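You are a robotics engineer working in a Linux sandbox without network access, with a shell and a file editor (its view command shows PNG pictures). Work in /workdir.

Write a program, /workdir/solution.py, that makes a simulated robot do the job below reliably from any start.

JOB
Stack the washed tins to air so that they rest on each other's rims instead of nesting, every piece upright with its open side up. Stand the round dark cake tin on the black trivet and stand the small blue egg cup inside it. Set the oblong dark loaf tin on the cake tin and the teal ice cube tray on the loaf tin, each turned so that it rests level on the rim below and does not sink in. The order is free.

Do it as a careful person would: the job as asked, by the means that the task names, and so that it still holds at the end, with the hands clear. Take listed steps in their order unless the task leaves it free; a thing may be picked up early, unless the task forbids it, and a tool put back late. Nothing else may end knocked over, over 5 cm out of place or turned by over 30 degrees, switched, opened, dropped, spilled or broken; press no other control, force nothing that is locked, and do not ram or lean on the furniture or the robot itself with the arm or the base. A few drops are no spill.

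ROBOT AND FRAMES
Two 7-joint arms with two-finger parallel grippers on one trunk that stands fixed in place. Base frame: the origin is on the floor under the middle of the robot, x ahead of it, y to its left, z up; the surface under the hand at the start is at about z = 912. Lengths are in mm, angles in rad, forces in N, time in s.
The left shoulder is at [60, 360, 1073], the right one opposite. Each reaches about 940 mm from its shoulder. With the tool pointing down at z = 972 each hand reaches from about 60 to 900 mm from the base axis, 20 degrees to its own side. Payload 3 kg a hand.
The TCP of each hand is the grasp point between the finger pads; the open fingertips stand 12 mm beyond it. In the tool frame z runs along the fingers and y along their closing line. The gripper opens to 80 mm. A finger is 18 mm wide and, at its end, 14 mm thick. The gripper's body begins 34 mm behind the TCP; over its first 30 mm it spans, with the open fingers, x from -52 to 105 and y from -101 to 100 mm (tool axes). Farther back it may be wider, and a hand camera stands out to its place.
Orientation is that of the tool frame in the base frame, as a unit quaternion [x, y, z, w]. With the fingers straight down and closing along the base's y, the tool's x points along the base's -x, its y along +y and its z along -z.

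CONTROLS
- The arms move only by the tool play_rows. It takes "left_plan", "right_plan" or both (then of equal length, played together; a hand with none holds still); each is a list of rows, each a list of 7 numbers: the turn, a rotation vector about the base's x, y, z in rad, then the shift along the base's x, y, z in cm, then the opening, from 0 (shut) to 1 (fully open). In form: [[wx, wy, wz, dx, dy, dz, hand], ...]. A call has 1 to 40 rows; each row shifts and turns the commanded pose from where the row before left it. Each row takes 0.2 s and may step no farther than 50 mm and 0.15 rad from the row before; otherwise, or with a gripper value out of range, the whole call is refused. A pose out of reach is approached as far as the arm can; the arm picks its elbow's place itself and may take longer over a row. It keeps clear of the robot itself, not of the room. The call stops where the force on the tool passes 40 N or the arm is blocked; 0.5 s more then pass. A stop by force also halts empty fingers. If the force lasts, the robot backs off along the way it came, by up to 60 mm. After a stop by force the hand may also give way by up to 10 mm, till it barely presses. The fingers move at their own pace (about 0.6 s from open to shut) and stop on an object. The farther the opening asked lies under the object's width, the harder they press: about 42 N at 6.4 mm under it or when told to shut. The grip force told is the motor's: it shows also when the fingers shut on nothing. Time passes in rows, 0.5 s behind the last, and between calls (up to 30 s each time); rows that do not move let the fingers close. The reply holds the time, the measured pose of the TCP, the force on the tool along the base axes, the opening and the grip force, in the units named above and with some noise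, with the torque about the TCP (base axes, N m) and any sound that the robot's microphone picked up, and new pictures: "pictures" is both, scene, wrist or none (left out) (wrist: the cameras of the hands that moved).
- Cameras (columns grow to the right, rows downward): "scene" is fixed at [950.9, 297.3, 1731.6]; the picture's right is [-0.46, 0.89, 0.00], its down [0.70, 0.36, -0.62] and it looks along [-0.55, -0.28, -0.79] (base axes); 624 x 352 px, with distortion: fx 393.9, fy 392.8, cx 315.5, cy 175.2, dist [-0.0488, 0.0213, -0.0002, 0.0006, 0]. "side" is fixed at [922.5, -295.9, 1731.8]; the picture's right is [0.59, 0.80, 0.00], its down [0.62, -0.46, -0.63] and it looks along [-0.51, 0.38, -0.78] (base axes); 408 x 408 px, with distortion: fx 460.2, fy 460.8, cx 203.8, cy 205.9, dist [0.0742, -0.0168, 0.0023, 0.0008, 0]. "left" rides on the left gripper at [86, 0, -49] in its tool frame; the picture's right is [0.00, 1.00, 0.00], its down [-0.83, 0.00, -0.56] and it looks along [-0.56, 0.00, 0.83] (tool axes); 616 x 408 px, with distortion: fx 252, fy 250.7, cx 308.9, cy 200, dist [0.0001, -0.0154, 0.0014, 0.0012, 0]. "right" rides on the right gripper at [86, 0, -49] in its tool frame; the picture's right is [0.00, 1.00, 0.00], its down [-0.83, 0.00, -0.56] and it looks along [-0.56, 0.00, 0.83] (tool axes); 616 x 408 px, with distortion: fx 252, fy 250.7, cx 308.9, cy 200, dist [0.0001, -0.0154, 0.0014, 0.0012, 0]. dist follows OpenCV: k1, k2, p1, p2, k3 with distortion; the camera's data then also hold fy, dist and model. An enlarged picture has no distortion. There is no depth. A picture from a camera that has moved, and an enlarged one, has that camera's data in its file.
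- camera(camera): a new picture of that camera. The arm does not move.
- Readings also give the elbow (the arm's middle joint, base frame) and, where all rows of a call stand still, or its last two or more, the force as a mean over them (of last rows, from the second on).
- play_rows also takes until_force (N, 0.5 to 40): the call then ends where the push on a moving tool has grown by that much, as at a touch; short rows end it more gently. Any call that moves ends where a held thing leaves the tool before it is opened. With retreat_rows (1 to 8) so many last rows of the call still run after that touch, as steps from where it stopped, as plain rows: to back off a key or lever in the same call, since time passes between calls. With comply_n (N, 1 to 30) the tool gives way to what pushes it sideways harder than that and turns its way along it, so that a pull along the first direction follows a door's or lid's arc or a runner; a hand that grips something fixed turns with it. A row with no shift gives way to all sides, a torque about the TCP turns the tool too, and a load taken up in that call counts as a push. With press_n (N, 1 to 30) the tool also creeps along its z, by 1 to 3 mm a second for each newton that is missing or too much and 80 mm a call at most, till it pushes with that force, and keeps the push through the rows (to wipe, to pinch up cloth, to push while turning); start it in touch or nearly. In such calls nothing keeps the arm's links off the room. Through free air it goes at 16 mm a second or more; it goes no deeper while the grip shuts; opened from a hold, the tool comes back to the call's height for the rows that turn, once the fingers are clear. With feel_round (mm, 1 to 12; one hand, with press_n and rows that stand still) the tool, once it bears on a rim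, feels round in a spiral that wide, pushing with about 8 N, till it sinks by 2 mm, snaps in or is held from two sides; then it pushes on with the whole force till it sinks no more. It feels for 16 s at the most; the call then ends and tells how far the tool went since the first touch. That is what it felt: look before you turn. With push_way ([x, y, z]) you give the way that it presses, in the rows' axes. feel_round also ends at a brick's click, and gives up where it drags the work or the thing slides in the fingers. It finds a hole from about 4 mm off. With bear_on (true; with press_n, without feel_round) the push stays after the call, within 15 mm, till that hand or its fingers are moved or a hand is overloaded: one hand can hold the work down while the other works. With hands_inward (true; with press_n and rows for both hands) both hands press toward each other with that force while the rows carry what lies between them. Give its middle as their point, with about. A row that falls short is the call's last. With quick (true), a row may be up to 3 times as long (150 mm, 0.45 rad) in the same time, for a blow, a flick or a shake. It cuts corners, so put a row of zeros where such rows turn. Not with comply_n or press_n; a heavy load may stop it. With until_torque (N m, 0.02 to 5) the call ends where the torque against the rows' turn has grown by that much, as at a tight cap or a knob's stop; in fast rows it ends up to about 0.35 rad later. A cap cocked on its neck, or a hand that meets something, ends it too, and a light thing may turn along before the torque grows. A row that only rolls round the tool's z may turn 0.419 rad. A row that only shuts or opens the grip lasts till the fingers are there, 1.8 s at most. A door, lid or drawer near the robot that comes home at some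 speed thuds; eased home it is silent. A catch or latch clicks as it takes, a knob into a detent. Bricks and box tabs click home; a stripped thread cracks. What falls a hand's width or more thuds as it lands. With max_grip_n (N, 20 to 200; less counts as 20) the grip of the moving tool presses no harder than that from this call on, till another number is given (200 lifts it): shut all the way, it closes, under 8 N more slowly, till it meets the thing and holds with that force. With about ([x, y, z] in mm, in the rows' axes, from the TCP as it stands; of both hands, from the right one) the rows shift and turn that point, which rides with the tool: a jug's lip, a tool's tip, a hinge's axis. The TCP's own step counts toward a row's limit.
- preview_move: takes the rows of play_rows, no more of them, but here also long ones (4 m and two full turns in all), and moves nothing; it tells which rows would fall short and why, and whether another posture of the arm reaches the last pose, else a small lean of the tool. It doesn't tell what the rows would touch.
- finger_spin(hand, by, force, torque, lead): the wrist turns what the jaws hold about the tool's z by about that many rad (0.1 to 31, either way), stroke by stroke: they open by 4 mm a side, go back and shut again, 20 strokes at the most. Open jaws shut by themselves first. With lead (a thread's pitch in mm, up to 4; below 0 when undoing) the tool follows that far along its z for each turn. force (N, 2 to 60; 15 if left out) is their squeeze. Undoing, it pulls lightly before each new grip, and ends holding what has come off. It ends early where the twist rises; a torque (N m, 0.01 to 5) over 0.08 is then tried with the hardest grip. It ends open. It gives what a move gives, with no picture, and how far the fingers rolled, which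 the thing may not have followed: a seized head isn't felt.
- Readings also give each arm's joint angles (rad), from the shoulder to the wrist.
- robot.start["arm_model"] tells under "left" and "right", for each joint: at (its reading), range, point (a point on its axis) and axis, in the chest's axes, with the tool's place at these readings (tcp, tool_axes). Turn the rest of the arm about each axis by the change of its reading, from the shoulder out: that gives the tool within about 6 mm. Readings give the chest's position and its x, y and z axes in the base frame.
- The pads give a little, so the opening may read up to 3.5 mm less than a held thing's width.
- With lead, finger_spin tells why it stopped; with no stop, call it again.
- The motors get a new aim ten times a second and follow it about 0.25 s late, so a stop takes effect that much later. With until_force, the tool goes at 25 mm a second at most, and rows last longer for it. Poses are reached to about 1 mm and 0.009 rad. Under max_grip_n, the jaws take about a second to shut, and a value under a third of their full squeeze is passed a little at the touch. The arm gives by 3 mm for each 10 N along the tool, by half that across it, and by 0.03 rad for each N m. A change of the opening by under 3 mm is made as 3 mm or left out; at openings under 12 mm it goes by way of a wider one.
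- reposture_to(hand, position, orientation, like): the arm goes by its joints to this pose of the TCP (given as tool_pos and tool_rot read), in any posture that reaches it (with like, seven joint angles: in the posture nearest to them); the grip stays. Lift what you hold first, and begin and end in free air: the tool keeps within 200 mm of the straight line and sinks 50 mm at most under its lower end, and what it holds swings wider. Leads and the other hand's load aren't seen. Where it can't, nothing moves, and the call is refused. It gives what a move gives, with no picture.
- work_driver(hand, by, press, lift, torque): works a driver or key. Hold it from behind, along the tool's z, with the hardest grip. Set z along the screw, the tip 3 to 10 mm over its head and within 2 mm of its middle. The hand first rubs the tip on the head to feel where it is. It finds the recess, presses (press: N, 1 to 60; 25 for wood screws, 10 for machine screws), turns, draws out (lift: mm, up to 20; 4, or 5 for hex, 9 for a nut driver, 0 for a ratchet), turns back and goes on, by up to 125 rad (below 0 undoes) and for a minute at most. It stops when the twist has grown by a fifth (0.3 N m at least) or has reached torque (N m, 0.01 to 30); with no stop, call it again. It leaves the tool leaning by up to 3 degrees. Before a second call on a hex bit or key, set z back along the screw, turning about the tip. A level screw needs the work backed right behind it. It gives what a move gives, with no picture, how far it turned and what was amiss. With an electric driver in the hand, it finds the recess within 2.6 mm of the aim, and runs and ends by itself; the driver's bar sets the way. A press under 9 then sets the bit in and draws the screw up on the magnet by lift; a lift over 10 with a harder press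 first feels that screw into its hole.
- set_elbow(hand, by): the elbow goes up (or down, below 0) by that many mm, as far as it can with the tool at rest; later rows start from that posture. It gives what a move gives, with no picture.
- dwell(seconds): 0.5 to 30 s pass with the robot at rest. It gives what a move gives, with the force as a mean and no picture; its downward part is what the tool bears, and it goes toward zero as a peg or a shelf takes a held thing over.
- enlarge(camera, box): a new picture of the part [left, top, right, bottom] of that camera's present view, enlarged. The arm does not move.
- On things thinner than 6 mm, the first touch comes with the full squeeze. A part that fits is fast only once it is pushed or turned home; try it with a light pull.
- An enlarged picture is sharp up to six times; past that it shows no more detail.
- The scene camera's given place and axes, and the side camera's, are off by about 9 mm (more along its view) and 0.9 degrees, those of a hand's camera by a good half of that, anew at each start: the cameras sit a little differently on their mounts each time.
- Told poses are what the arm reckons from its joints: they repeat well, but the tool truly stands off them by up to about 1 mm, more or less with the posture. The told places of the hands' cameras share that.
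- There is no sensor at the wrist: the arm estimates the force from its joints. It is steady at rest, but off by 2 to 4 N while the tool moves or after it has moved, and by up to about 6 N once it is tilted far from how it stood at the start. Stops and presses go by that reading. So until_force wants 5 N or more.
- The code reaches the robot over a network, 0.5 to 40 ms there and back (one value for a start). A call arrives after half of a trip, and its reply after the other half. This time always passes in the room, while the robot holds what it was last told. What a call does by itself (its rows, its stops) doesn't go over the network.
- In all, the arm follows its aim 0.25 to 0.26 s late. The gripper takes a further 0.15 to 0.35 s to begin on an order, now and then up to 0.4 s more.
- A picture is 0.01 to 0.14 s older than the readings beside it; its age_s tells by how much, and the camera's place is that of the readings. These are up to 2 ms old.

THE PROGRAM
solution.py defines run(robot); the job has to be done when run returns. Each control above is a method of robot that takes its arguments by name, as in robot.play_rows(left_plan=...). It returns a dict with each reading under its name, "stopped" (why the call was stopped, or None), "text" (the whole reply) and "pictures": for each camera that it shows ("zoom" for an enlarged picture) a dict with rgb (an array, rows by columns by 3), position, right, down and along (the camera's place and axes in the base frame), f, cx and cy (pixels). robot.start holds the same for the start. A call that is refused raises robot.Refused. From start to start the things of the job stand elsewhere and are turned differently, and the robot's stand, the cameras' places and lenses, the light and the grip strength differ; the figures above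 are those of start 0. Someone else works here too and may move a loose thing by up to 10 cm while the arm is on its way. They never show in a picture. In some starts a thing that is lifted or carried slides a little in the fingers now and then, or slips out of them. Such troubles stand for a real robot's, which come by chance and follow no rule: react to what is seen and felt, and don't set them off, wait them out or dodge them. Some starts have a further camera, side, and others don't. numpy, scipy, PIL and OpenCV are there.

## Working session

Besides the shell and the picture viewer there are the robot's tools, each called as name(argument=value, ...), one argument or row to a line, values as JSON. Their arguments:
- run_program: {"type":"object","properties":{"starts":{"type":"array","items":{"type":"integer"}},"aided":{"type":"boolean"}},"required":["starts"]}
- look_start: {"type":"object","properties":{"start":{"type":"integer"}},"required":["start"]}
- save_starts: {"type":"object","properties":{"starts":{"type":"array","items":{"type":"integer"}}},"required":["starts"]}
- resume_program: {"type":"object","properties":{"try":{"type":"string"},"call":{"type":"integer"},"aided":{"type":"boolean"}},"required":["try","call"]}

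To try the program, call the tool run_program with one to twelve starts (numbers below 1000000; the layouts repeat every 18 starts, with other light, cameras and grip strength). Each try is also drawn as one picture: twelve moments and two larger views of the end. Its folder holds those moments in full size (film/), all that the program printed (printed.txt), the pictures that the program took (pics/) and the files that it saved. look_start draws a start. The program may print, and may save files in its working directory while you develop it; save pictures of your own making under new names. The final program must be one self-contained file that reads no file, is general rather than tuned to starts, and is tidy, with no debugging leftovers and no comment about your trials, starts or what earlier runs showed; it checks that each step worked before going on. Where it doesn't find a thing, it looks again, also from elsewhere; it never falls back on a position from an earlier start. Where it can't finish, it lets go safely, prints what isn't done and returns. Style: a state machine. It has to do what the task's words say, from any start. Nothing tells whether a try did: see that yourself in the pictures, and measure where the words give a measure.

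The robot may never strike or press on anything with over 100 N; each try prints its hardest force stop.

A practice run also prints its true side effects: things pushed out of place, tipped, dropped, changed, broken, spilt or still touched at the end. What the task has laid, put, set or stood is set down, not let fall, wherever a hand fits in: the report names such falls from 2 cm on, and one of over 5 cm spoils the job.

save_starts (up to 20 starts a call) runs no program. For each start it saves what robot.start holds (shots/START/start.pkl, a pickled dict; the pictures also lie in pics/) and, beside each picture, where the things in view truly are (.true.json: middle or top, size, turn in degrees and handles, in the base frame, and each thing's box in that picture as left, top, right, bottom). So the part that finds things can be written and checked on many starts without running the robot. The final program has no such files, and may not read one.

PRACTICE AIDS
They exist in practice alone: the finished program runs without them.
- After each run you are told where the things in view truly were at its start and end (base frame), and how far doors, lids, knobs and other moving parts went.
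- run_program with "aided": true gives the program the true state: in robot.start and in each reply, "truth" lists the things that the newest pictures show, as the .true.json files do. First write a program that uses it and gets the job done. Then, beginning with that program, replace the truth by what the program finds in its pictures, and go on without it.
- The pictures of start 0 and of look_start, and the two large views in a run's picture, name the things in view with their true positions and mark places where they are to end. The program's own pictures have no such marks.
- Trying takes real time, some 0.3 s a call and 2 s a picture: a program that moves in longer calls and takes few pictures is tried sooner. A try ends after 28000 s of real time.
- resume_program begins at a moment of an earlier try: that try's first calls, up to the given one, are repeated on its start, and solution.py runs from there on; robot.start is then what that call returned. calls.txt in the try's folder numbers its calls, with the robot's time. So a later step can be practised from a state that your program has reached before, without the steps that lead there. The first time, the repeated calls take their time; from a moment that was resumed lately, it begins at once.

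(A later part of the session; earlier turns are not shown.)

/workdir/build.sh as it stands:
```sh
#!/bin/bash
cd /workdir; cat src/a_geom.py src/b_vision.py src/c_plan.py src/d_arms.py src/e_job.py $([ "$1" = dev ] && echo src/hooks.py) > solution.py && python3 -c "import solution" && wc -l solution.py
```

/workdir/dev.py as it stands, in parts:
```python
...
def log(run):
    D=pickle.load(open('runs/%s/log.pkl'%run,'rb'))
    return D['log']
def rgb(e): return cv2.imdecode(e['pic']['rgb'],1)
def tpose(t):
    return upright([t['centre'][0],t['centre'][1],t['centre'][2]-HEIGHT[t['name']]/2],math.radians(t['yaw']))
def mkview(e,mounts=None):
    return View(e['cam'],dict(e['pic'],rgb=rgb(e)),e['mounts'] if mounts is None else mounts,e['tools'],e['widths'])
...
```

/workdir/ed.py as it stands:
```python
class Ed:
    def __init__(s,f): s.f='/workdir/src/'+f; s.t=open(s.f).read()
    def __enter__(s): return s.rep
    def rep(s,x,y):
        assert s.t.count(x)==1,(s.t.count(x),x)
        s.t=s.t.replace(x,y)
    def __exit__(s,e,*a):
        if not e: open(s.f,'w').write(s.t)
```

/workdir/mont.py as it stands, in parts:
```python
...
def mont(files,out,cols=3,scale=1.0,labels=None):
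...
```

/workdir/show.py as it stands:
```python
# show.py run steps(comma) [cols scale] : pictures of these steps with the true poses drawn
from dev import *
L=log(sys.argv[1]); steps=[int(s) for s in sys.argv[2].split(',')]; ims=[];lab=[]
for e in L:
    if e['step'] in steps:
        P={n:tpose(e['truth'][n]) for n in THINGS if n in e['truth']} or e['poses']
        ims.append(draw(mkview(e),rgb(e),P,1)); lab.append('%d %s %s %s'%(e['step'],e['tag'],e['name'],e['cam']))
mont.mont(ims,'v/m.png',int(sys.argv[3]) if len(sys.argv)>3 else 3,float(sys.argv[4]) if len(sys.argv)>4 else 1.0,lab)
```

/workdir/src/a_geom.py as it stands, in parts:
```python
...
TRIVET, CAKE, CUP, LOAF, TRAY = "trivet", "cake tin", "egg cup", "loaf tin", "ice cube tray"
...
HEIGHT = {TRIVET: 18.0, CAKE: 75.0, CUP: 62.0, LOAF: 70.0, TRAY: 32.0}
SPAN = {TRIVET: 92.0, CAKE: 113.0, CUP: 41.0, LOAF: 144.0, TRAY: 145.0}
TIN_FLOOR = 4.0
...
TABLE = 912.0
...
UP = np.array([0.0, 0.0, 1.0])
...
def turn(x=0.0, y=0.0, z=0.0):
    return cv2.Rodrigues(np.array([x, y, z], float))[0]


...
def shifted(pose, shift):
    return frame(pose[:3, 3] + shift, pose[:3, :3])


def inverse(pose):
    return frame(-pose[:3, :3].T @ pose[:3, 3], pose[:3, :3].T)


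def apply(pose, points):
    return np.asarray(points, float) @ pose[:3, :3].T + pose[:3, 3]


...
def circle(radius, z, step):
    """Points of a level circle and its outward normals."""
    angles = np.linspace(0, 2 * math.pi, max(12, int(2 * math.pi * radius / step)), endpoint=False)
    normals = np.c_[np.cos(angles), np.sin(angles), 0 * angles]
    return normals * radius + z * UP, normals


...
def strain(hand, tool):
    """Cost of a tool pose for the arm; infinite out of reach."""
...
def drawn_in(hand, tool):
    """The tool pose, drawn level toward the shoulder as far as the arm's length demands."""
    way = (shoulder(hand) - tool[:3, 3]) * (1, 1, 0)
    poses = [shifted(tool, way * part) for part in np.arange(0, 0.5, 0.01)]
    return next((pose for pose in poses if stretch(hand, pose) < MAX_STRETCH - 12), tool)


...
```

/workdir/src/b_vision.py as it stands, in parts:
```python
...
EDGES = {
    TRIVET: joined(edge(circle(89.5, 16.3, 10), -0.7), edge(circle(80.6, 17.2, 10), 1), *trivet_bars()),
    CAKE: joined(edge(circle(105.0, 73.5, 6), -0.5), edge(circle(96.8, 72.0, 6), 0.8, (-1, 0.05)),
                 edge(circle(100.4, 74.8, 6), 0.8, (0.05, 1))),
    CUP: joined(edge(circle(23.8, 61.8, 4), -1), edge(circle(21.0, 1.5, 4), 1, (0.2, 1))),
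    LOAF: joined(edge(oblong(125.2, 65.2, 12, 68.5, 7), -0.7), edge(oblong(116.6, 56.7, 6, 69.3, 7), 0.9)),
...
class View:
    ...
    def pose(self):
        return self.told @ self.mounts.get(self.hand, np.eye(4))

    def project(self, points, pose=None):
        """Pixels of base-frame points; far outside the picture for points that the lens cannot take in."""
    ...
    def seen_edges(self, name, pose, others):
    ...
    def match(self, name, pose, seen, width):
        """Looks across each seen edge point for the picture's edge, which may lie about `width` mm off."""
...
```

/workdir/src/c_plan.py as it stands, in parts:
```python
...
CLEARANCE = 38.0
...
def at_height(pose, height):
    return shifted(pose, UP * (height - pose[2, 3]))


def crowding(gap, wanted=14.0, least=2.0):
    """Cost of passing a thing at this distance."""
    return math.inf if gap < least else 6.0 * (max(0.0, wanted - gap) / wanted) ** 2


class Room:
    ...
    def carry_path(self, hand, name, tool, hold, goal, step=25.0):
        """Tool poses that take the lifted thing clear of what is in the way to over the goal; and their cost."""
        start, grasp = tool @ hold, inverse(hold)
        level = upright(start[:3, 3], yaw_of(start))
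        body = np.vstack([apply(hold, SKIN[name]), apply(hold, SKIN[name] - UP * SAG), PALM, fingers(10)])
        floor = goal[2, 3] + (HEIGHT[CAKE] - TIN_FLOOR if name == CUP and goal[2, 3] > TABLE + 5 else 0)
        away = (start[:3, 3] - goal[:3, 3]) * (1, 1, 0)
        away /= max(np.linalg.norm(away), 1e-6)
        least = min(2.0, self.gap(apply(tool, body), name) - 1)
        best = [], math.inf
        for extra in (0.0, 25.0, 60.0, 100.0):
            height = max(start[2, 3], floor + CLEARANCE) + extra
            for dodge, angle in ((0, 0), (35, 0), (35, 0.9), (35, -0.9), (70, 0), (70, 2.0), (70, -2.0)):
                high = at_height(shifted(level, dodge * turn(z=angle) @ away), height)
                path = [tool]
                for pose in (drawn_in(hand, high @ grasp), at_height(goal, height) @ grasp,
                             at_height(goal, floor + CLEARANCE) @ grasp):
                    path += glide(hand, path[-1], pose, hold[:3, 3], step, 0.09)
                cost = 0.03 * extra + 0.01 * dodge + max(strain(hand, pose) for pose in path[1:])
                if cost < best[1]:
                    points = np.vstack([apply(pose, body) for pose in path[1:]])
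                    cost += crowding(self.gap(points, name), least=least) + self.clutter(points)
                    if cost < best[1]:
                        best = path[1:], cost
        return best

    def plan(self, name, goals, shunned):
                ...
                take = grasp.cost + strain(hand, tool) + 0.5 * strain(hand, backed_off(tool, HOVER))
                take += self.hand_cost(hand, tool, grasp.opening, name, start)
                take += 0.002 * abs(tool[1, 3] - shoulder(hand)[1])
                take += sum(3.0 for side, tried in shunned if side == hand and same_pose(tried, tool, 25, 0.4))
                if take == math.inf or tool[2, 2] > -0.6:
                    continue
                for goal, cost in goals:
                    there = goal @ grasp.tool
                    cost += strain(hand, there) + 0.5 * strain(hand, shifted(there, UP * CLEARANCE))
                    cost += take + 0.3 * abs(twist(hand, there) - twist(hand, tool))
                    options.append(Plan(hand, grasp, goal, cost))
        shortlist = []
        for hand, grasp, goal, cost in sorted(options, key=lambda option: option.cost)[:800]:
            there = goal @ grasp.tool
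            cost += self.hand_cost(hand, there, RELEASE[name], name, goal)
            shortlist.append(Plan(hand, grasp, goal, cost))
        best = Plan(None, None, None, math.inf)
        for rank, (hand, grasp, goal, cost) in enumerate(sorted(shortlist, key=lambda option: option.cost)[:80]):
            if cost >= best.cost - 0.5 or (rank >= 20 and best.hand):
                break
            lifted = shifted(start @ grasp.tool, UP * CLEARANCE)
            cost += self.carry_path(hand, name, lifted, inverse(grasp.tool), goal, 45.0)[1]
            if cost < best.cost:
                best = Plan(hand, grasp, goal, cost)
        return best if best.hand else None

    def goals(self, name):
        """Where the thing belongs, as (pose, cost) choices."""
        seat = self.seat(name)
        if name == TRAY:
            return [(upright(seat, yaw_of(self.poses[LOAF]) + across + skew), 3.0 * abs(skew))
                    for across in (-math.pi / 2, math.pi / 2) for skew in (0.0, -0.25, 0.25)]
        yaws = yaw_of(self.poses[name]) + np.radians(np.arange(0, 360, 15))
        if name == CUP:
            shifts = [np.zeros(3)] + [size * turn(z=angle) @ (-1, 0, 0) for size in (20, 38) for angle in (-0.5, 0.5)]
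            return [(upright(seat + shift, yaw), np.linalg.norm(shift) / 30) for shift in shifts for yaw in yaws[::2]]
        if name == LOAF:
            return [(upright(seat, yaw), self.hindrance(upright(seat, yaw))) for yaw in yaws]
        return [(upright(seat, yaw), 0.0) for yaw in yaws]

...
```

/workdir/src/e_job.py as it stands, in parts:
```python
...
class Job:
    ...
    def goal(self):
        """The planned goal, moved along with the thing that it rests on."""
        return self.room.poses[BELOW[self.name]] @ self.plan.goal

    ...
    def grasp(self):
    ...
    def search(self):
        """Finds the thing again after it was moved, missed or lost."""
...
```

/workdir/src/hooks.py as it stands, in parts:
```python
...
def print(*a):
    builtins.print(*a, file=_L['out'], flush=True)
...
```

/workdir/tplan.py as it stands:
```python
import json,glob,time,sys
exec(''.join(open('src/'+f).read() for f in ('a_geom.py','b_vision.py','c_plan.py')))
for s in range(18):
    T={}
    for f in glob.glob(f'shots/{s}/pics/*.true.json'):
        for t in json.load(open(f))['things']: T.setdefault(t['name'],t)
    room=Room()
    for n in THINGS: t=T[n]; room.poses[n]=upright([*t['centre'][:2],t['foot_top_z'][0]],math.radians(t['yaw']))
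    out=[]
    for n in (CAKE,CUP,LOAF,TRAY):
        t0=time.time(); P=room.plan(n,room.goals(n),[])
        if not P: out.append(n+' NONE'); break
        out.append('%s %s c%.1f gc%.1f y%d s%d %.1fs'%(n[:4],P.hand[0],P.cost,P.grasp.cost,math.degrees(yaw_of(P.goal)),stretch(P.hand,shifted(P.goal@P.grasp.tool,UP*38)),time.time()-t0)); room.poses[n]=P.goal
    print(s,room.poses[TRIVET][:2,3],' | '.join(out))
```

```bash
cd /workdir && python3 - <<'E'
from ed import Ed
with Ed('c_plan.py') as rep:
    rep('''def crowding(''','''def poised(name, goal):
    """The pose from which a thing is lowered to the goal; the egg cup has the cake tin's wall to clear."""
    wall = HEIGHT[CAKE] - TIN_FLOOR - 6 if name == CUP and goal[2, 3] > TABLE + 10 else 0.0
    return shifted(goal, UP * (wall + CLEARANCE))


def crowding(''')
    rep('''        floor = goal[2, 3] + (HEIGHT[CAKE] - TIN_FLOOR if name == CUP and goal[2, 3] > TABLE + 5 else 0)
''','''        end = poised(name, goal)
''')
    rep("max(start[2, 3], floor + CLEARANCE) + extra","max(start[2, 3], end[2, 3]) + extra")
    rep('''                for pose in (drawn_in(hand, high @ grasp), at_height(goal, height) @ grasp,
                             at_height(goal, floor + CLEARANCE) @ grasp):
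''','''                for pose in (drawn_in(hand, high @ grasp), at_height(end, height) @ grasp, end @ grasp):
''')
    rep('''                    cost += strain(hand, there) + 0.5 * strain(hand, shifted(there, UP * CLEARANCE))
''','''                    cost += 0.5 * strain(hand, there) + strain(hand, poised(name, goal) @ grasp.tool)
''')
    rep('''            cost += self.carry_path(hand, name, lifted, inverse(grasp.tool), goal, 45.0)[1]
''','''            cost += self.carry_path(hand, name, lifted, inverse(grasp.tool), goal, 45.0)[1]
''')
    rep('''                cost = 0.03 * extra + 0.01 * dodge + max(strain(hand, pose) for pose in path[1:])
''','''                cost = 0.03 * extra + 0.01 * dodge + 0.3 * max(strain(hand, pose) for pose in path[1:])
''')
    rep('''            shifts = [np.zeros(3)] + [size * turn(z=angle) @ (-1, 0, 0) for size in (20, 38) for angle in (-0.5, 0.5)]
''','''            shifts = [size * turn(z=angle) @ (-1, 0, 0) for size in (15, 32, 48) for angle in (-0.6, 0.6)]
''')
E
python3 tplan.py && ./build.sh dev
```

```text
0 [690. 100.] cake l c0.4 gc0.0 y-91 s585 0.6s | egg  r c3.4 gc-0.0 y-63 s662 0.8s | loaf l c0.1 gc0.0 y-14 s628 0.3s | ice  l c1.3 gc0.0 y-105 s651 0.3s
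1 [740. 100.] cake l c0.4 gc0.0 y0 s588 0.6s | egg  r c8.8 gc1.4 y-101 s683 0.9s | loaf l c0.4 gc0.0 y22 s624 0.2s | ice  l c2.9 gc1.2 y-67 s671 0.2s
2 [740.   0.] cake l c0.6 gc0.0 y14 s638 0.6s | egg  r c2.6 gc-0.0 y-52 s651 0.9s | loaf l c3.9 gc0.0 y74 s639 0.2s | ice  r c4.5 gc2.4 y-15 s685 0.2s
3 [640.  50.] cake l c0.5 gc0.0 y14 s513 0.6s | egg  r c4.3 gc0.9 y69 s643 0.8s | loaf l c0.1 gc0.0 y160 s604 0.2s | ice  r c1.2 gc0.0 y70 s677 0.2s
4 [740.  50.] cake l c0.5 gc0.0 y0 s643 0.6s | egg  r c4.3 gc-0.0 y-27 s675 1.0s | loaf l c1.3 gc0.0 y-163 s645 0.2s | ice  l c4.8 gc1.2 y-72 s690 0.2s
5 [740.   0.] cake l c0.6 gc0.0 y14 s638 0.5s | egg  r c2.7 gc-0.0 y49 s651 0.5s | loaf l c3.3 gc0.0 y45 s641 0.2s | ice  r c7.1 gc2.4 y149 s699 0.2s
6 [740. 100.] cake l c0.4 gc0.0 y0 s654 0.7s | egg  r c8.5 gc0.9 y-11 s666 1.1s | loaf l c0.6 gc0.0 y-157 s624 0.2s | ice  l c2.9 gc1.2 y-67 s671 0.2s
7 [690. 100.] cake l c0.4 gc0.0 y0 s583 0.6s | egg  r c3.0 gc-0.0 y137 s662 1.0s | loaf l c0.1 gc0.0 y-14 s628 0.2s | ice  l c1.3 gc0.0 y75 s651 0.2s
8 [740.  50.] cake l c0.5 gc0.0 y0 s643 0.5s | egg  r c4.0 gc-0.0 y-40 s675 0.7s | loaf l c1.1 gc0.0 y29 s632 0.2s | ice  l c6.9 gc1.2 y-60 s685 0.1s
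9 [740.   0.] cake l c0.6 gc0.0 y-163 s604 0.6s | egg  r c2.8 gc-0.0 y-123 s667 0.9s | loaf r c4.3 gc0.0 y-58 s637 0.2s | ice  r c4.3 gc1.2 y31 s699 0.2s
10 [740. 100.] cake l c0.4 gc0.0 y0 s654 0.9s | egg  r c8.4 gc1.4 y-99 s682 0.9s | loaf l c0.5 gc0.0 y-160 s628 0.2s | ice  l c3.2 gc1.2 y-70 s673 0.2s
11 [690. 100.] cake l c0.4 gc0.0 y0 s583 0.6s | egg  r c2.9 gc-0.0 y151 s662 0.8s | loaf l c0.1 gc0.0 y-14 s628 0.2s | ice  l c1.3 gc0.0 y75 s651 0.2s
12 [690.  50.] cake l c0.5 gc0.0 y14 s545 0.6s | egg  r c2.0 gc-0.0 y122 s649 0.9s | loaf l c0.1 gc0.0 y174 s630 0.1s | ice  l c2.1 gc0.0 y84 s670 0.2s
13 [690.  50.] cake l c0.4 gc0.0 y-5 s605 0.6s | egg  r c2.0 gc-0.0 y64 s649 0.8s | loaf l c0.1 gc0.0 y-11 s638 0.2s | ice  l c2.1 gc0.0 y78 s670 0.2s
14 [690.  50.] cake l c0.5 gc0.0 y14 s575 0.6s | egg  r c1.9 gc-0.0 y-99 s649 0.8s | loaf l c0.2 gc0.0 y-8 s632 0.2s | ice  r c3.8 gc1.2 y-98 s694 0.2s
15 [740.  50.] cake l c0.5 gc0.0 y0 s643 0.6s | egg  r c3.9 gc-0.0 y-161 s675 0.8s | loaf l c1.4 gc0.0 y14 s647 0.2s | ice  l c4.9 gc1.2 y-75 s691 0.2s
16 [740. 100.] cake l c0.4 gc0.0 y0 s588 0.6s | egg  r c8.2 gc0.9 y-139 s668 0.7s | loaf l c0.3 gc0.0 y22 s626 0.1s | ice  l c3.8 gc1.2 y-68 s672 0.2s
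17 [690.  50.] cake l c0.5 gc0.0 y14 s545 0.6s | egg  r c2.1 gc-0.0 y-47 s649 0.8s | loaf l c0.2 gc0.0 y-16 s645 0.3s | ice  r c3.3 gc1.2 y-106 s691 0.3s
1280 solution.py
```

run_program(
  starts=[1,2,3,4,5,6,8,9,10,14,15,16],
  aided=true,
)

```text
start 1: the program ran to its end; ended at 205 s after 115 calls; force stops 0; side effects: none; picture: runs/006_start1/film.png
truly, at the start (base frame, mm): cake tin middle [530.0, 100.0, 949.0], turned 0.0 degrees; trivet middle [740.0, 100.0, 921.0], turned -90.0 degrees; egg cup middle [640.0, -204.0, 943.0], turned -161.0 degrees; loaf tin middle [590.0, 304.0, 947.0], turned -7.0 degrees; ice cube tray middle [580.0, -90.0, 928.0], turned 0.0 degrees; saucepan lid middle [953.0, -66.0, 1027.0], turned -130.0 degrees; saucepan middle [900.0, -130.0, 961.0], turned -130.0 degrees; flask cup middle [1050.0, -270.0, 1144.0], turned -90.0 degrees
truly, at the end (base frame, mm): cake tin middle [739.0, 96.0, 967.0], turned 19.0 degrees; trivet middle [740.0, 100.0, 921.0], turned -90.0 degrees; egg cup middle [728.0, 89.0, 965.0], turned -124.0 degrees; loaf tin middle [741.0, 99.0, 1040.0], turned 23.0 degrees; ice cube tray middle [741.0, 99.0, 1091.0], turned -66.0 degrees
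truly, parts that move: top left unit drawer slides from 0 (shut) to 600 (open) mm: 0 at the start, 0 to 0 on the way, 0 at the end; dial turns from 0 (shut) to 355 (open) degrees: 0 at the start, 0 to 0 on the way, 0 at the end

start 2: the program ran to its end; ended at 184 s after 106 calls; force stops 0; side effects: none; picture: runs/006_start2/film.png
truly, at the start (base frame, mm): cake tin middle [530.0, 0.0, 949.0], turned 0.0 degrees; trivet middle [740.0, 0.0, 921.0], turned -90.0 degrees; egg cup middle [573.0, -454.0, 943.0], turned -82.0 degrees; loaf tin middle [536.0, 233.0, 947.0], turned 14.0 degrees; ice cube tray middle [580.0, -190.0, 928.0], turned 0.0 degrees; tea towel middle [618.0, 500.0, 915.0], its own corners [[493.0, 342.0, 913.0], [498.0, 343.0, 915.0], [497.0, 350.0, 916.0], [498.0, 354.0, 918.0]], 26% lying open
truly, at the end (base frame, mm): cake tin middle [738.0, -6.0, 967.0], turned 15.0 degrees; trivet middle [740.0, 0.0, 921.0], turned -90.0 degrees; egg cup middle [714.0, -23.0, 965.0], turned -53.0 degrees; loaf tin middle [737.0, 0.0, 1040.0], turned -46.0 degrees; ice cube tray middle [739.0, 1.0, 1091.0], turned 44.0 degrees
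truly, parts that move: dishwasher program dial turns from 0 (shut) to 240 (open) degrees: 0 at the start, 0 to 0 on the way, 0 at the end; top left unit drawer slides from 0 (shut) to 600 (open) mm: 0 at the start, 0 to 0 on the way, 0 at the end; dial turns from 0 (shut) to 355 (open) degrees: 0 at the start, 0 to 0 on the way, 0 at the end; second left unit drawer slides from 0 (shut) to 600 (open) mm: 0 at the start, 0 to 0 on the way, 0 at the end

start 3: the program ran to its end; ended at 219 s after 135 calls; force stops 0; side effects: none; picture: runs/006_start3/film.png
truly, at the start (base frame, mm): cake tin middle [430.0, 50.0, 949.0], turned 0.0 degrees; trivet middle [640.0, 50.0, 921.0], turned -90.0 degrees; egg cup middle [360.0, -330.0, 943.0], turned -21.0 degrees; loaf tin middle [450.0, 264.0, 947.0], turned 176.0 degrees; ice cube tray middle [480.0, -140.0, 928.0], turned 0.0 degrees; tea towel middle [518.0, 550.0, 915.0], its own corners [[393.0, 392.0, 913.0], [398.0, 393.0, 915.0], [397.0, 400.0, 916.0], [397.0, 405.0, 918.0]], 26% lying open; saucepan lid middle [853.0, -116.0, 1027.0], turned -130.0 degrees; colander middle [840.0, 380.0, 974.0], turned -80.0 degrees
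truly, at the end (base frame, mm): cake tin middle [640.0, 51.0, 967.0], turned 21.0 degrees; trivet middle [640.0, 50.0, 921.0], turned -90.0 degrees; egg cup middle [628.0, 43.0, 965.0], turned 69.0 degrees; loaf tin middle [641.0, 53.0, 1040.0], turned 160.0 degrees; ice cube tray middle [640.0, 53.0, 1091.0], turned 70.0 degrees
truly, parts that move: dishwasher program dial turns from 0 (shut) to 240 (open) degrees: 0 at the start, 0 to 0 on the way, 0 at the end; dial turns from 0 (shut) to 355 (open) degrees: 0 at the start, 0 to 0 on the way, 0 at the end

start 4: the program ran to its end; ended at 192 s after 115 calls; force stops 0; side effects: none; picture: runs/006_start4/film.png
truly, at the start (base frame, mm): cake tin middle [530.0, 50.0, 949.0], turned 0.0 degrees; trivet middle [740.0, 50.0, 921.0], turned -90.0 degrees; egg cup middle [532.0, -247.0, 943.0], turned 3.0 degrees; loaf tin middle [528.0, 273.0, 947.0], turned -178.0 degrees; ice cube tray middle [580.0, -140.0, 928.0], turned 0.0 degrees; tea towel middle [618.0, 550.0, 915.0], its own corners [[493.0, 392.0, 913.0], [498.0, 393.0, 915.0], [497.0, 400.0, 916.0], [498.0, 404.0, 918.0]], 26% lying open
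truly, at the end (base frame, mm): cake tin middle [738.0, 47.0, 967.0], turned -1.0 degrees; trivet middle [740.0, 50.0, 921.0], turned -90.0 degrees; egg cup middle [700.0, 20.0, 965.0], turned -27.0 degrees; loaf tin middle [738.0, 51.0, 1040.0], turned -164.0 degrees; ice cube tray middle [738.0, 54.0, 1091.0], turned -73.0 degrees
truly, parts that move: top left unit drawer slides from 0 (shut) to 600 (open) mm: 0 at the start, 0 to 0 on the way, 0 at the end; dial turns from 0 (shut) to 355 (open) degrees: 0 at the start, 0 to 0 on the way, 0 at the end; second left unit drawer slides from 0 (shut) to 600 (open) mm: 0 at the start, 0 to 0 on the way, 0 at the end

start 5: the program ran to its end; ended at 197 s after 115 calls; force stops 0; side effects: none; picture: runs/006_start5/film.png
truly, at the start (base frame, mm): cake tin middle [530.0, 0.0, 949.0], turned 0.0 degrees; trivet middle [740.0, 0.0, 921.0], turned -90.0 degrees; egg cup middle [780.0, -466.0, 943.0], turned 20.0 degrees; loaf tin middle [600.0, 220.0, 947.0], turned 0.0 degrees; ice cube tray middle [534.0, -200.0, 928.0], turned 12.0 degrees
truly, at the end (base frame, mm): cake tin middle [738.0, -2.0, 967.0], turned 11.0 degrees; trivet middle [740.0, 0.0, 921.0], turned -90.0 degrees; egg cup middle [713.0, -19.0, 965.0], turned 52.0 degrees; loaf tin middle [738.0, -5.0, 1040.0], turned -60.0 degrees; ice cube tray middle [737.0, -4.0, 1091.0], turned 30.0 degrees
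truly, parts that move: top left unit drawer slides from 0 (shut) to 600 (open) mm: 0 at the start, 0 to 0 on the way, 0 at the end; dial turns from 0 (shut) to 355 (open) degrees: 0 at the start, 0 to 0 on the way, 0 at the end

start 6: the program ran to its end; ended at 185 s after 106 calls; force stops 0; side effects: none; picture: runs/006_start6/film.png
truly, at the start (base frame, mm): cake tin middle [530.0, 100.0, 949.0], turned 0.0 degrees; trivet middle [740.0, 100.0, 921.0], turned -90.0 degrees; egg cup middle [467.0, -329.0, 943.0], turned -71.0 degrees; loaf tin middle [631.0, 323.0, 947.0], turned 158.0 degrees; ice cube tray middle [580.0, -90.0, 928.0], turned 0.0 degrees; saucepan lid middle [953.0, -66.0, 1027.0], turned -130.0 degrees; saucepan middle [900.0, -130.0, 961.0], turned -130.0 degrees; flask cup middle [1050.0, -270.0, 1144.0], turned -90.0 degrees; vacuum flask middle [1050.0, -270.0, 1038.0], turned -90.0 degrees; tea towel middle [618.0, 600.0, 915.0], its own corners [[493.0, 442.0, 913.0], [498.0, 443.0, 915.0], [497.0, 450.0, 916.0], [498.0, 454.0, 918.0]], 26% lying open
truly, at the end (base frame, mm): cake tin middle [739.0, 98.0, 967.0], turned 5.0 degrees; trivet middle [740.0, 100.0, 921.0], turned -90.0 degrees; egg cup middle [701.0, 71.0, 965.0], turned -11.0 degrees; loaf tin middle [741.0, 101.0, 1040.0], turned -157.0 degrees; ice cube tray middle [742.0, 99.0, 1091.0], turned -67.0 degrees
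truly, parts that move: top left unit drawer slides from 0 (shut) to 600 (open) mm: 0 at the start, 0 to 0 on the way, 0 at the end; dial turns from 0 (shut) to 355 (open) degrees: 0 at the start, 0 to 0 on the way, 0 at the end; second left unit drawer slides from 0 (shut) to 600 (open) mm: 0 at the start, 0 to 0 on the way, 0 at the end

start 8: the program ran to its end; ended at 251 s after 146 calls; force stops 0; side effects: none; picture: runs/006_start8/film.png
truly, at the start (base frame, mm): cake tin middle [530.0, 50.0, 949.0], turned 0.0 degrees; trivet middle [740.0, 50.0, 921.0], turned -90.0 degrees; egg cup middle [649.0, -415.0, 943.0], turned -70.0 degrees; loaf tin middle [600.0, 270.0, 947.0], turned 0.0 degrees; ice cube tray middle [532.0, -267.0, 928.0], turned -94.0 degrees; saucepan lid middle [953.0, -116.0, 1027.0], turned -130.0 degrees; saucepan middle [900.0, -180.0, 961.0], turned -130.0 degrees; flask cup middle [1050.0, -319.0, 1144.0], turned -90.0 degrees
truly, at the end (base frame, mm): cake tin middle [738.0, 47.0, 967.0], turned -2.0 degrees; trivet middle [740.0, 50.0, 921.0], turned -90.0 degrees; egg cup middle [700.0, 22.0, 965.0], turned -41.0 degrees; loaf tin middle [737.0, 46.0, 1040.0], turned -105.0 degrees; ice cube tray middle [736.0, 44.0, 1091.0], turned -15.0 degrees
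truly, parts that move: top left unit drawer slides from 0 (shut) to 600 (open) mm: 0 at the start, 0 to 0 on the way, 0 at the end; dial turns from 0 (shut) to 355 (open) degrees: 0 at the start, 0 to 0 on the way, 0 at the end

start 9: the program ran to its end; ended at 260 s after 160 calls; force stops 0; side effects: none; picture: runs/006_start9/film.png
truly, at the start (base frame, mm): cake tin middle [514.0, 28.0, 949.0], turned -178.0 degrees; trivet middle [740.0, 0.0, 921.0], turned -90.0 degrees; egg cup middle [557.0, -296.0, 943.0], turned -123.0 degrees; loaf tin middle [550.0, 223.0, 947.0], turned 2.0 degrees; ice cube tray middle [580.0, -190.0, 928.0], turned 0.0 degrees; tea towel middle [618.0, 500.0, 915.0], its own corners [[493.0, 342.0, 913.0], [498.0, 343.0, 915.0], [497.0, 350.0, 916.0], [498.0, 354.0, 918.0]], 26% lying open
truly, at the end (base frame, mm): cake tin middle [739.0, 0.0, 967.0], turned -157.0 degrees; trivet middle [740.0, 0.0, 921.0], turned -90.0 degrees; egg cup middle [714.0, -16.0, 965.0], turned -124.0 degrees; loaf tin middle [740.0, 0.0, 1040.0], turned 31.0 degrees; ice cube tray middle [738.0, 3.0, 1091.0], turned -45.0 degrees
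truly, parts that move: dial turns from 0 (shut) to 355 (open) degrees: 0 at the start, 0 to 0 on the way, 0 at the end; top left unit drawer slides from 0 (shut) to 600 (open) mm: 0 at the start, 0 to 0 on the way, 0 at the end; second left unit drawer slides from 0 (shut) to 600 (open) mm: 0 at the start, 0 to 0 on the way, 0 at the end

start 10: the program ran to its end; ended at 187 s after 106 calls; force stops 0; side effects: none; picture: runs/006_start10/film.png
truly, at the start (base frame, mm): cake tin middle [530.0, 100.0, 949.0], turned 0.0 degrees; trivet middle [740.0, 100.0, 921.0], turned -90.0 degrees; egg cup middle [559.0, -387.0, 943.0], turned -159.0 degrees; loaf tin middle [632.0, 316.0, 947.0], turned 170.0 degrees; ice cube tray middle [574.0, -173.0, 928.0], turned -84.0 degrees; tea towel middle [618.0, 600.0, 915.0], its own corners [[493.0, 442.0, 913.0], [498.0, 443.0, 915.0], [497.0, 450.0, 916.0], [498.0, 454.0, 918.0]], 26% lying open
truly, at the end (base frame, mm): cake tin middle [737.0, 95.0, 967.0], turned 4.0 degrees; trivet middle [740.0, 100.0, 921.0], turned -90.0 degrees; egg cup middle [726.0, 87.0, 965.0], turned -101.0 degrees; loaf tin middle [737.0, 97.0, 1040.0], turned -160.0 degrees; ice cube tray middle [737.0, 99.0, 1091.0], turned -70.0 degrees
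truly, parts that move: top left unit drawer slides from 0 (shut) to 600 (open) mm: 0 at the start, 0 to 0 on the way, 0 at the end; dial turns from 0 (shut) to 355 (open) degrees: 0 at the start, 0 to 0 on the way, 0 at the end

start 14: the program ran to its end; ended at 215 s after 127 calls; force stops 0; side effects: none; picture: runs/006_start14/film.png
truly, at the start (base frame, mm): cake tin middle [480.0, 50.0, 949.0], turned 0.0 degrees; trivet middle [690.0, 50.0, 921.0], turned -90.0 degrees; egg cup middle [499.0, -416.0, 943.0], turned -129.0 degrees; loaf tin middle [593.0, 286.0, 947.0], turned -8.0 degrees; ice cube tray middle [529.0, -222.0, 928.0], turned -48.0 degrees; saucepan lid middle [903.0, -116.0, 1027.0], turned -130.0 degrees; saucepan middle [850.0, -180.0, 961.0], turned -130.0 degrees; flask cup middle [1000.0, -320.0, 1144.0], turned -90.0 degrees; vacuum flask middle [1000.0, -320.0, 1038.0], turned -90.0 degrees
truly, at the end (base frame, mm): cake tin middle [688.0, 47.0, 967.0], turned 14.0 degrees; trivet middle [690.0, 50.0, 921.0], turned -90.0 degrees; egg cup middle [676.0, 37.0, 965.0], turned -100.0 degrees; loaf tin middle [689.0, 46.0, 1040.0], turned -99.0 degrees; ice cube tray middle [689.0, 46.0, 1091.0], turned -9.0 degrees
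truly, parts that move: dial turns from 0 (shut) to 355 (open) degrees: 0 at the start, 0 to 0 on the way, 0 at the end

start 15: the program ran to its end; ended at 197 s after 114 calls; force stops 0; side effects: none; picture: runs/006_start15/film.png
truly, at the start (base frame, mm): cake tin middle [530.0, 50.0, 949.0], turned 0.0 degrees; trivet middle [740.0, 50.0, 921.0], turned -90.0 degrees; egg cup middle [517.0, -338.0, 943.0], turned 169.0 degrees; loaf tin middle [600.0, 270.0, 947.0], turned 0.0 degrees; ice cube tray middle [580.0, -140.0, 928.0], turned 0.0 degrees; saucepan lid middle [953.0, -116.0, 1027.0], turned -130.0 degrees; saucepan middle [900.0, -180.0, 961.0], turned -130.0 degrees; tea towel middle [618.0, 550.0, 915.0], its own corners [[493.0, 392.0, 913.0], [498.0, 393.0, 915.0], [497.0, 400.0, 916.0], [498.0, 404.0, 918.0]], 26% lying open
truly, at the end (base frame, mm): cake tin middle [739.0, 46.0, 967.0], turned -4.0 degrees; trivet middle [740.0, 50.0, 921.0], turned -90.0 degrees; egg cup middle [702.0, 20.0, 965.0], turned -153.0 degrees; loaf tin middle [740.0, 47.0, 1040.0], turned -150.0 degrees; ice cube tray middle [738.0, 45.0, 1091.0], turned -60.0 degrees
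truly, parts that move: top left unit drawer slides from 0 (shut) to 600 (open) mm: 0 at the start, 0 to 0 on the way, 0 at the end; dial turns from 0 (shut) to 355 (open) degrees: 0 at the start, 0 to 0 on the way, 0 at the end

start 16: the program ran to its end; ended at 126 s after 74 calls; force stops 0; side effects: egg cup tipped; egg cup was dropped, not set down; egg cup was let fall 5 cm into its place; picture: runs/006_start16/film.png
truly, at the start (base frame, mm): cake tin middle [530.0, 100.0, 949.0], turned 0.0 degrees; trivet middle [740.0, 100.0, 921.0], turned -90.0 degrees; egg cup middle [521.0, -314.0, 943.0], turned 161.0 degrees; loaf tin middle [622.0, 305.0, 947.0], turned 7.0 degrees; ice cube tray middle [551.0, -159.0, 928.0], turned -159.0 degrees; tea towel middle [618.0, 600.0, 915.0], its own corners [[493.0, 442.0, 913.0], [498.0, 443.0, 915.0], [497.0, 450.0, 916.0], [498.0, 454.0, 918.0]], 26% lying open
truly, at the end (base frame, mm): cake tin middle [738.0, 98.0, 967.0], turned -1.0 degrees; trivet middle [740.0, 100.0, 921.0], turned -90.0 degrees; egg cup middle [558.0, -255.0, 935.0], turned 149.0 degrees; loaf tin middle [622.0, 305.0, 947.0], turned 7.0 degrees; ice cube tray middle [551.0, -159.0, 928.0], turned -159.0 degrees
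truly, parts that move: top left unit drawer slides from 0 (shut) to 600 (open) mm: 0 at the start, 0 to 0 on the way, 0 at the end; dial turns from 0 (shut) to 355 (open) degrees: 0 at the start, 0 to 0 on the way, 0 at the end
```

```bash
cd /workdir
cat > digest.py <<'E'
import sys,glob,re
for f in sorted(glob.glob('runs/%s*/out.txt'%sys.argv[1]),key=lambda f:int(re.findall(r'start(\d+)',f)[0])):
    print('==',f[5:-8]); head=''; shown=False
    for l in open(f):
        l=l.rstrip()
        if re.match(r'[A-Z_]+ ',l) and '#' in l:
            head=re.sub(r' t [\d.]+','',l); shown=False
            if l.startswith(('PUT_BACK','GIVE_UP')) or (l.startswith('SURVEY') and '#1 ' not in l): print('  ',head); shown=True
            continue
        odd='MOVED' in l or 'NOT' in l or (not l.startswith(' ') and 'in place' not in l) or 'Traceback' in l
        if 'move {' in l and not (head.startswith('SET_DOWN') and 'as much as was asked' in l): odd=True
        if 'move {' in l and head.startswith('SET_DOWN') and 'as much as was asked' in l:
            z=float(re.findall(r'(-?[\d.]+)\]',l)[0]); odd=not 2<z<15; l=l[:50]
        m=re.search(r'sup ([\d.]+) share ([\d.]+) err \[(.*)\] yaw (\S+) tilt ([\d.]+)/(\d+)',l)
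        if m:
            e=max(abs(float(x)) for x in m[3].split(',')); s=float(m[1]); sh=float(m[2])
            if head.startswith('SEARCH'): odd=(s>0.45)!=(e<6) or (e<6 and s<0.6)
            elif e>float(sys.argv[2]) or s<float(sys.argv[3]) or sh<0.16 or abs(float(m[5])-float(m[6]))>3.5: odd=True
        m=re.search(r'slide \[(.*?)\] \[(.*?)\]',l)
        if m and head.startswith(('ALIGN','LIFT')) and (abs(float(m[1].split(',')[2]))>9): odd=True; l=l.split(' F ')[0]
        if odd: print('  ',head if not shown else ' '*len(head),'|',re.sub(r'; the commanded.*|: the force on the tool changed.*',' (force)',l.strip())[:150]); shown=True
E
python3 digest.py 006 6 0.55
```

```text
== 006_start1
   ALIGN cake tin #7 | locate trivet sup 0.54 share 0.17 err [-1.2, -2.9, 0.6] yaw -0.4 tilt 0.2/0
   APPROACH egg cup #12 | !! MOVED egg cup [640.0, -204.0, 943.0] -> [664.0, -293.0, 943.0] yaw -161.0 -154.0 tilt 0 (in work: egg cup)
== 006_start2
   ALIGN cake tin #7 | roam cake tin sup 0.79 share 0.59 err [-0.3, 6.4, -2.9] yaw 0.0 tilt 0.4/1
== 006_start3
   LIFT cake tin #5 | roam cake tin sup 0.69 share 0.67 err [-2.8, -6.1, 8.5] yaw 0.0 tilt 3.5/1
                    | w 3.9 slide [-0.4, 5.9, -12.5] [2.8, -1.4, -0.4]
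   ALIGN cake tin #7 | locate trivet sup 0.49 share 0.18 err [-1.2, -2.9, -0.6] yaw -0.2 tilt 0.3/0
   LIFT loaf tin #23 | roam loaf tin sup 0.78 share 0.64 err [2.4, 8.3, 2.9] yaw -0.2 tilt 8.0/1
                     | w 2.8 slide [-1.9, 3.4, -9.7] [-7.4, -0.1, -0.1]
   ALIGN loaf tin #25 | roam loaf tin sup 0.72 share 0.65 err [2.8, 5.4, 1.9] yaw 0.2 tilt 2.0/7
   INSPECT loaf tin #28 | !! MOVED loaf tin [638.0, 46.0, 1044.0] -> [637.0, 44.0, 1040.0] yaw 161.0 160.0 tilt 0 (in work: loaf tin)
   APPROACH ice cube tray #39 | !! MOVED ice cube tray [480.0, -140.0, 928.0] -> [494.0, -232.0, 928.0] yaw 0.0 1.0 tilt 0 (in work: ice cube tray)
== 006_start4
   APPROACH loaf tin #21 | !! MOVED loaf tin [528.0, 273.0, 947.0] -> [556.0, 218.0, 947.0] yaw -178.0 -179.0 tilt 0 (in work: loaf tin)
== 006_start5
   APPROACH egg cup #12 | !! MOVED egg cup [780.0, -466.0, 943.0] -> [708.0, -417.0, 943.0] yaw 20.0 22.0 tilt 0 (in work: egg cup)
== 006_start6
   ALIGN cake tin #7 | locate trivet sup 0.50 share 0.17 err [-0.9, -0.5, 0.8] yaw -0.2 tilt 0.1/0
   SET_DOWN loaf tin #26 | roam loaf tin sup 0.81 share 0.56 err [-1.7, -3.4, 6.4] yaw 0.7 tilt 1.1/0
== 006_start8
   GRASP loaf tin #22 | locate loaf tin sup 0.37 share 0.59 err [-116.9, -62.7, -0.5] yaw 90.0 tilt 0.0/0
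   LIFT loaf tin #23 | roam loaf tin sup 0.37 share 0.09 err [-0.8, -1.2, 1.0] yaw -2.2 tilt 2.4/0
   GRASP ice cube tray #31 | locate ice cube tray sup 0.75 share 0.62 err [2.3, 34.6, -0.1] yaw -0.4 tilt 0.0/0
   GRASP ice cube tray #35 | locate ice cube tray sup 0.73 share 0.58 err [2.4, 34.6, -0.2] yaw -0.3 tilt 0.0/0
   CARRY ice cube tray #41 | move {'right': [-167.6, -277.6, -73.6]} SHORT stopped in row 4 (right hand): the held thing left the tool (force)
   SEARCH ice cube tray #42 | The ice cube tray slipped out of the fingers.
                            | !! MOVED ice cube tray [531.0, -267.0, 966.0] -> [532.0, -250.0, 928.0] yaw -95.0 -99.0 tilt 0 (in work: ice cube tray)
== 006_start9
   LIFT cake tin #5 | roam cake tin sup 0.73 share 0.65 err [-5.7, -6.7, 8.6] yaw 0.0 tilt 6.3/5
   ALIGN cake tin #7 | w 3.8 slide [8.3, -0.6, 14.2] [3.1, 0.0, 0.3]
   APPROACH loaf tin #21 | !! MOVED loaf tin [550.0, 223.0, 947.0] -> [589.0, 173.0, 947.0] yaw 2.0 1.0 tilt 0 (in work: loaf tin)
   SET_DOWN loaf tin #29 | roam loaf tin sup 0.84 share 0.55 err [-4.5, -5.1, 7.1] yaw 0.3 tilt 1.1/0
   ALIGN loaf tin #30 | roam loaf tin sup 0.83 share 0.56 err [-6.0, -7.7, 9.1] yaw 0.6 tilt 1.4/0
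                      | w 2.9 slide [9.7, -6.8, -9.6] [-1.3, 1.6, -1.1]
   SET_DOWN loaf tin #31 | move {'left': [0.1, -0.1, 19.8]} SHORT stoppe
                         | roam loaf tin sup 0.83 share 0.55 err [-4.2, -6.1, 6.7] yaw 0.7 tilt 0.3/2
   ALIGN loaf tin #32 | roam loaf tin sup 0.85 share 0.55 err [-5.9, -8.3, 8.7] yaw 1.0 tilt 0.3/2
                      | w 2.9 slide [9.6, -7.5, -9.3] [-1.1, 2.0, -1.1]
   SET_DOWN loaf tin #33 | move {'left': [-0.8, -0.6, 20.4]} SHORT stopp
                         | roam loaf tin sup 0.82 share 0.55 err [-4.9, -6.7, 6.8] yaw 0.8 tilt 0.9/2
   ALIGN loaf tin #34 | roam loaf tin sup 0.82 share 0.56 err [-4.1, -6.5, 6.4] yaw 0.7 tilt 0.7/2
   SET_DOWN loaf tin #35 | move {'left': [0.5, -0.3, 16.2]} SHORT stoppe
                         | roam loaf tin sup 0.81 share 0.54 err [-3.1, -5.9, 6.1] yaw 0.3 tilt 1.0/1
   PUT_BACK loaf tin #37
                         | move {'left': [0.4, -0.5, 14.1]} SHORT stopped in row 9 (left hand) (force)
   SEARCH loaf tin #38 | !! MOVED loaf tin [742.0, 6.0, 1067.0] -> [595.0, 176.0, 947.0] yaw 30.0 0.0 tilt 0 (in work: loaf tin)
   LIFT loaf tin #42 | roam loaf tin sup 0.74 share 0.70 err [-0.0, -2.0, -4.8] yaw -0.3 tilt 8.5/14
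                     | w 7.4 slide [-0.8, -2.4, 25.5] [8.3, -0.5, -0.3]
   ALIGN loaf tin #44 | w 2.9 slide [-1.0, 0.8, 11.2] [0.7, 0.0, -0.0]
== 006_start10
== 006_start14
   ALIGN egg cup #16 | roam egg cup sup 0.74 share 0.76 err [-1.6, 4.1, -6.3] yaw 0.0 tilt 7.7/1
   SET_DOWN egg cup #17 | roam egg cup sup 0.77 share 0.54 err [-1.3, 6.2, -6.9] yaw 0.0 tilt 1.9/8
   INSPECT egg cup #19 | !! MOVED egg cup [678.0, 33.0, 968.0] -> [676.0, 37.0, 965.0] yaw -100.0 -100.0 tilt 0 (in work: egg cup)
   ALIGN loaf tin #25 | locate cake tin sup 0.49 share 0.70 err [-0.2, -1.3, -0.3] yaw 0.0 tilt 0.0/0
   PUT_BACK loaf tin #26
                         | move {'left': [0.2, -0.2, 10.5]} SHORT stopped in row 10 (left hand) (force)
   SEARCH loaf tin #27 | !! MOVED loaf tin [689.0, 48.0, 1077.0] -> [593.0, 288.0, 947.0] yaw -8.0 -8.0 tilt 0 (in work: loaf tin)
   GRASP loaf tin #30 | locate loaf tin sup 0.58 share 0.09 err [1.4, -1.0, -0.4] yaw -0.3 tilt 0.1/0
   LIFT loaf tin #31 | roam loaf tin sup 0.63 share 0.11 err [-0.4, -2.4, 2.9] yaw -0.6 tilt 1.5/1
== 006_start15
   APPROACH egg cup #12 | !! MOVED egg cup [517.0, -338.0, 943.0] -> [552.0, -390.0, 943.0] yaw 169.0 177.0 tilt 0 (in work: egg cup)
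   GRASP loaf tin #25 | locate loaf tin sup 0.52 share 0.08 err [-0.7, -0.7, -0.2] yaw 1.0 tilt 0.1/0
   LIFT loaf tin #26 | roam loaf tin sup 0.40 share 0.09 err [0.3, -0.2, 0.7] yaw -0.7 tilt 3.1/1
== 006_start16
   LIFT cake tin #5 | w 6.2 slide [-1.9, -0.5, 16.3] [5.7, 0.3, 0.1]
   ALIGN cake tin #7 | w 6.2 slide [-2.3, -1.2, 13.5] [7.4, 0.2, 0.1]
   CARRY egg cup #15 | move {'right': [-180.6, -388.6, -2.1]} SHORT stopped in row 4 (right hand): the held thing left the tool (force)
   SEARCH egg cup #16 | The egg cup slipped out of the fingers.
                      | !! MOVED egg cup [520.0, -314.0, 981.0] -> [558.0, -255.0, 935.0] yaw 161.0 149.0 tilt 86 (in work: egg cup)
   SURVEY egg cup #17
                      | locate egg cup sup 0.38 share 1.67 err [90.4, 860.4, 8.0] yaw 0.0 tilt 0.0/86
                      | Not found yet: egg cup
   SURVEY egg cup #18
                      | locate egg cup sup 0.39 share 1.53 err [103.4, 774.9, 8.2] yaw 0.0 tilt 0.0/86
                      | Not found yet: egg cup
   SURVEY egg cup #19
   GIVE_UP egg cup #20
                       | egg cup: NOT in place
                       | loaf tin: NOT in place
                       | ice cube tray: NOT in place
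```

```bash
cd /workdir && cat > crop.py <<'E'
# crop.py run:step[:cam] ... : zoom on the thing in work, true pose (ignoring tilt) drawn
from dev import *
ims=[];lab=[]
for a in sys.argv[1:]:
    p=a.split(':')
    for e in log(p[0]):
        if e['step']==int(p[1]) and (len(p)<3 or e['cam'][0]==p[2][0]):
            n=e['name']; v=mkview(e); t=e['truth'][n]; c=np.array(t['centre'],float); u=v.project(c[None])[0]
            if u[0]<-500: continue
            r=v.focal[0]*SPAN[n]*1.25/np.linalg.norm(v.pose[:3,3]-c); k=240/r
            M=np.array([[k,0,240-k*u[0]],[0,k,240-k*u[1]]]); im=cv2.warpAffine(((rgb(e)[...,::-1]/255.)**0.7*255).astype(np.uint8),M,(480,480),flags=cv2.INTER_CUBIC)
            if t['tilt']<3:
                P=tpose(t); s=v.seen_edges(n,P,{})
                for q in v.project(apply(P,EDGES[n].points[s])): cv2.circle(im,tuple(np.int32(np.rint(M@np.r_[q,1]))),1,(0,255,255),-1)
            ims.append(im); lab.append(a+' '+e['tag']+' '+e['cam'])
mont.mont(ims[:12],'v/m.png',4,1,lab)
E
python3 crop.py 006_start9:30:r 006_start3:5 006_start3:23 006_start2:7:l 006_start2:7:r 006_start14:25:r 006_start16:16; python3 - <<'E'
from dev import *
print(log('006_start16')[-1]['truth'][CUP])
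E
```

```text
{'name': 'egg cup', 'centre': [558.0, -255.0, 935.0], 'size': [50.0, 50.0, 62.0], 'yaw': 149.0, 'tilt': 86, 'foot_top_z': [908.0, 962.0]}
```

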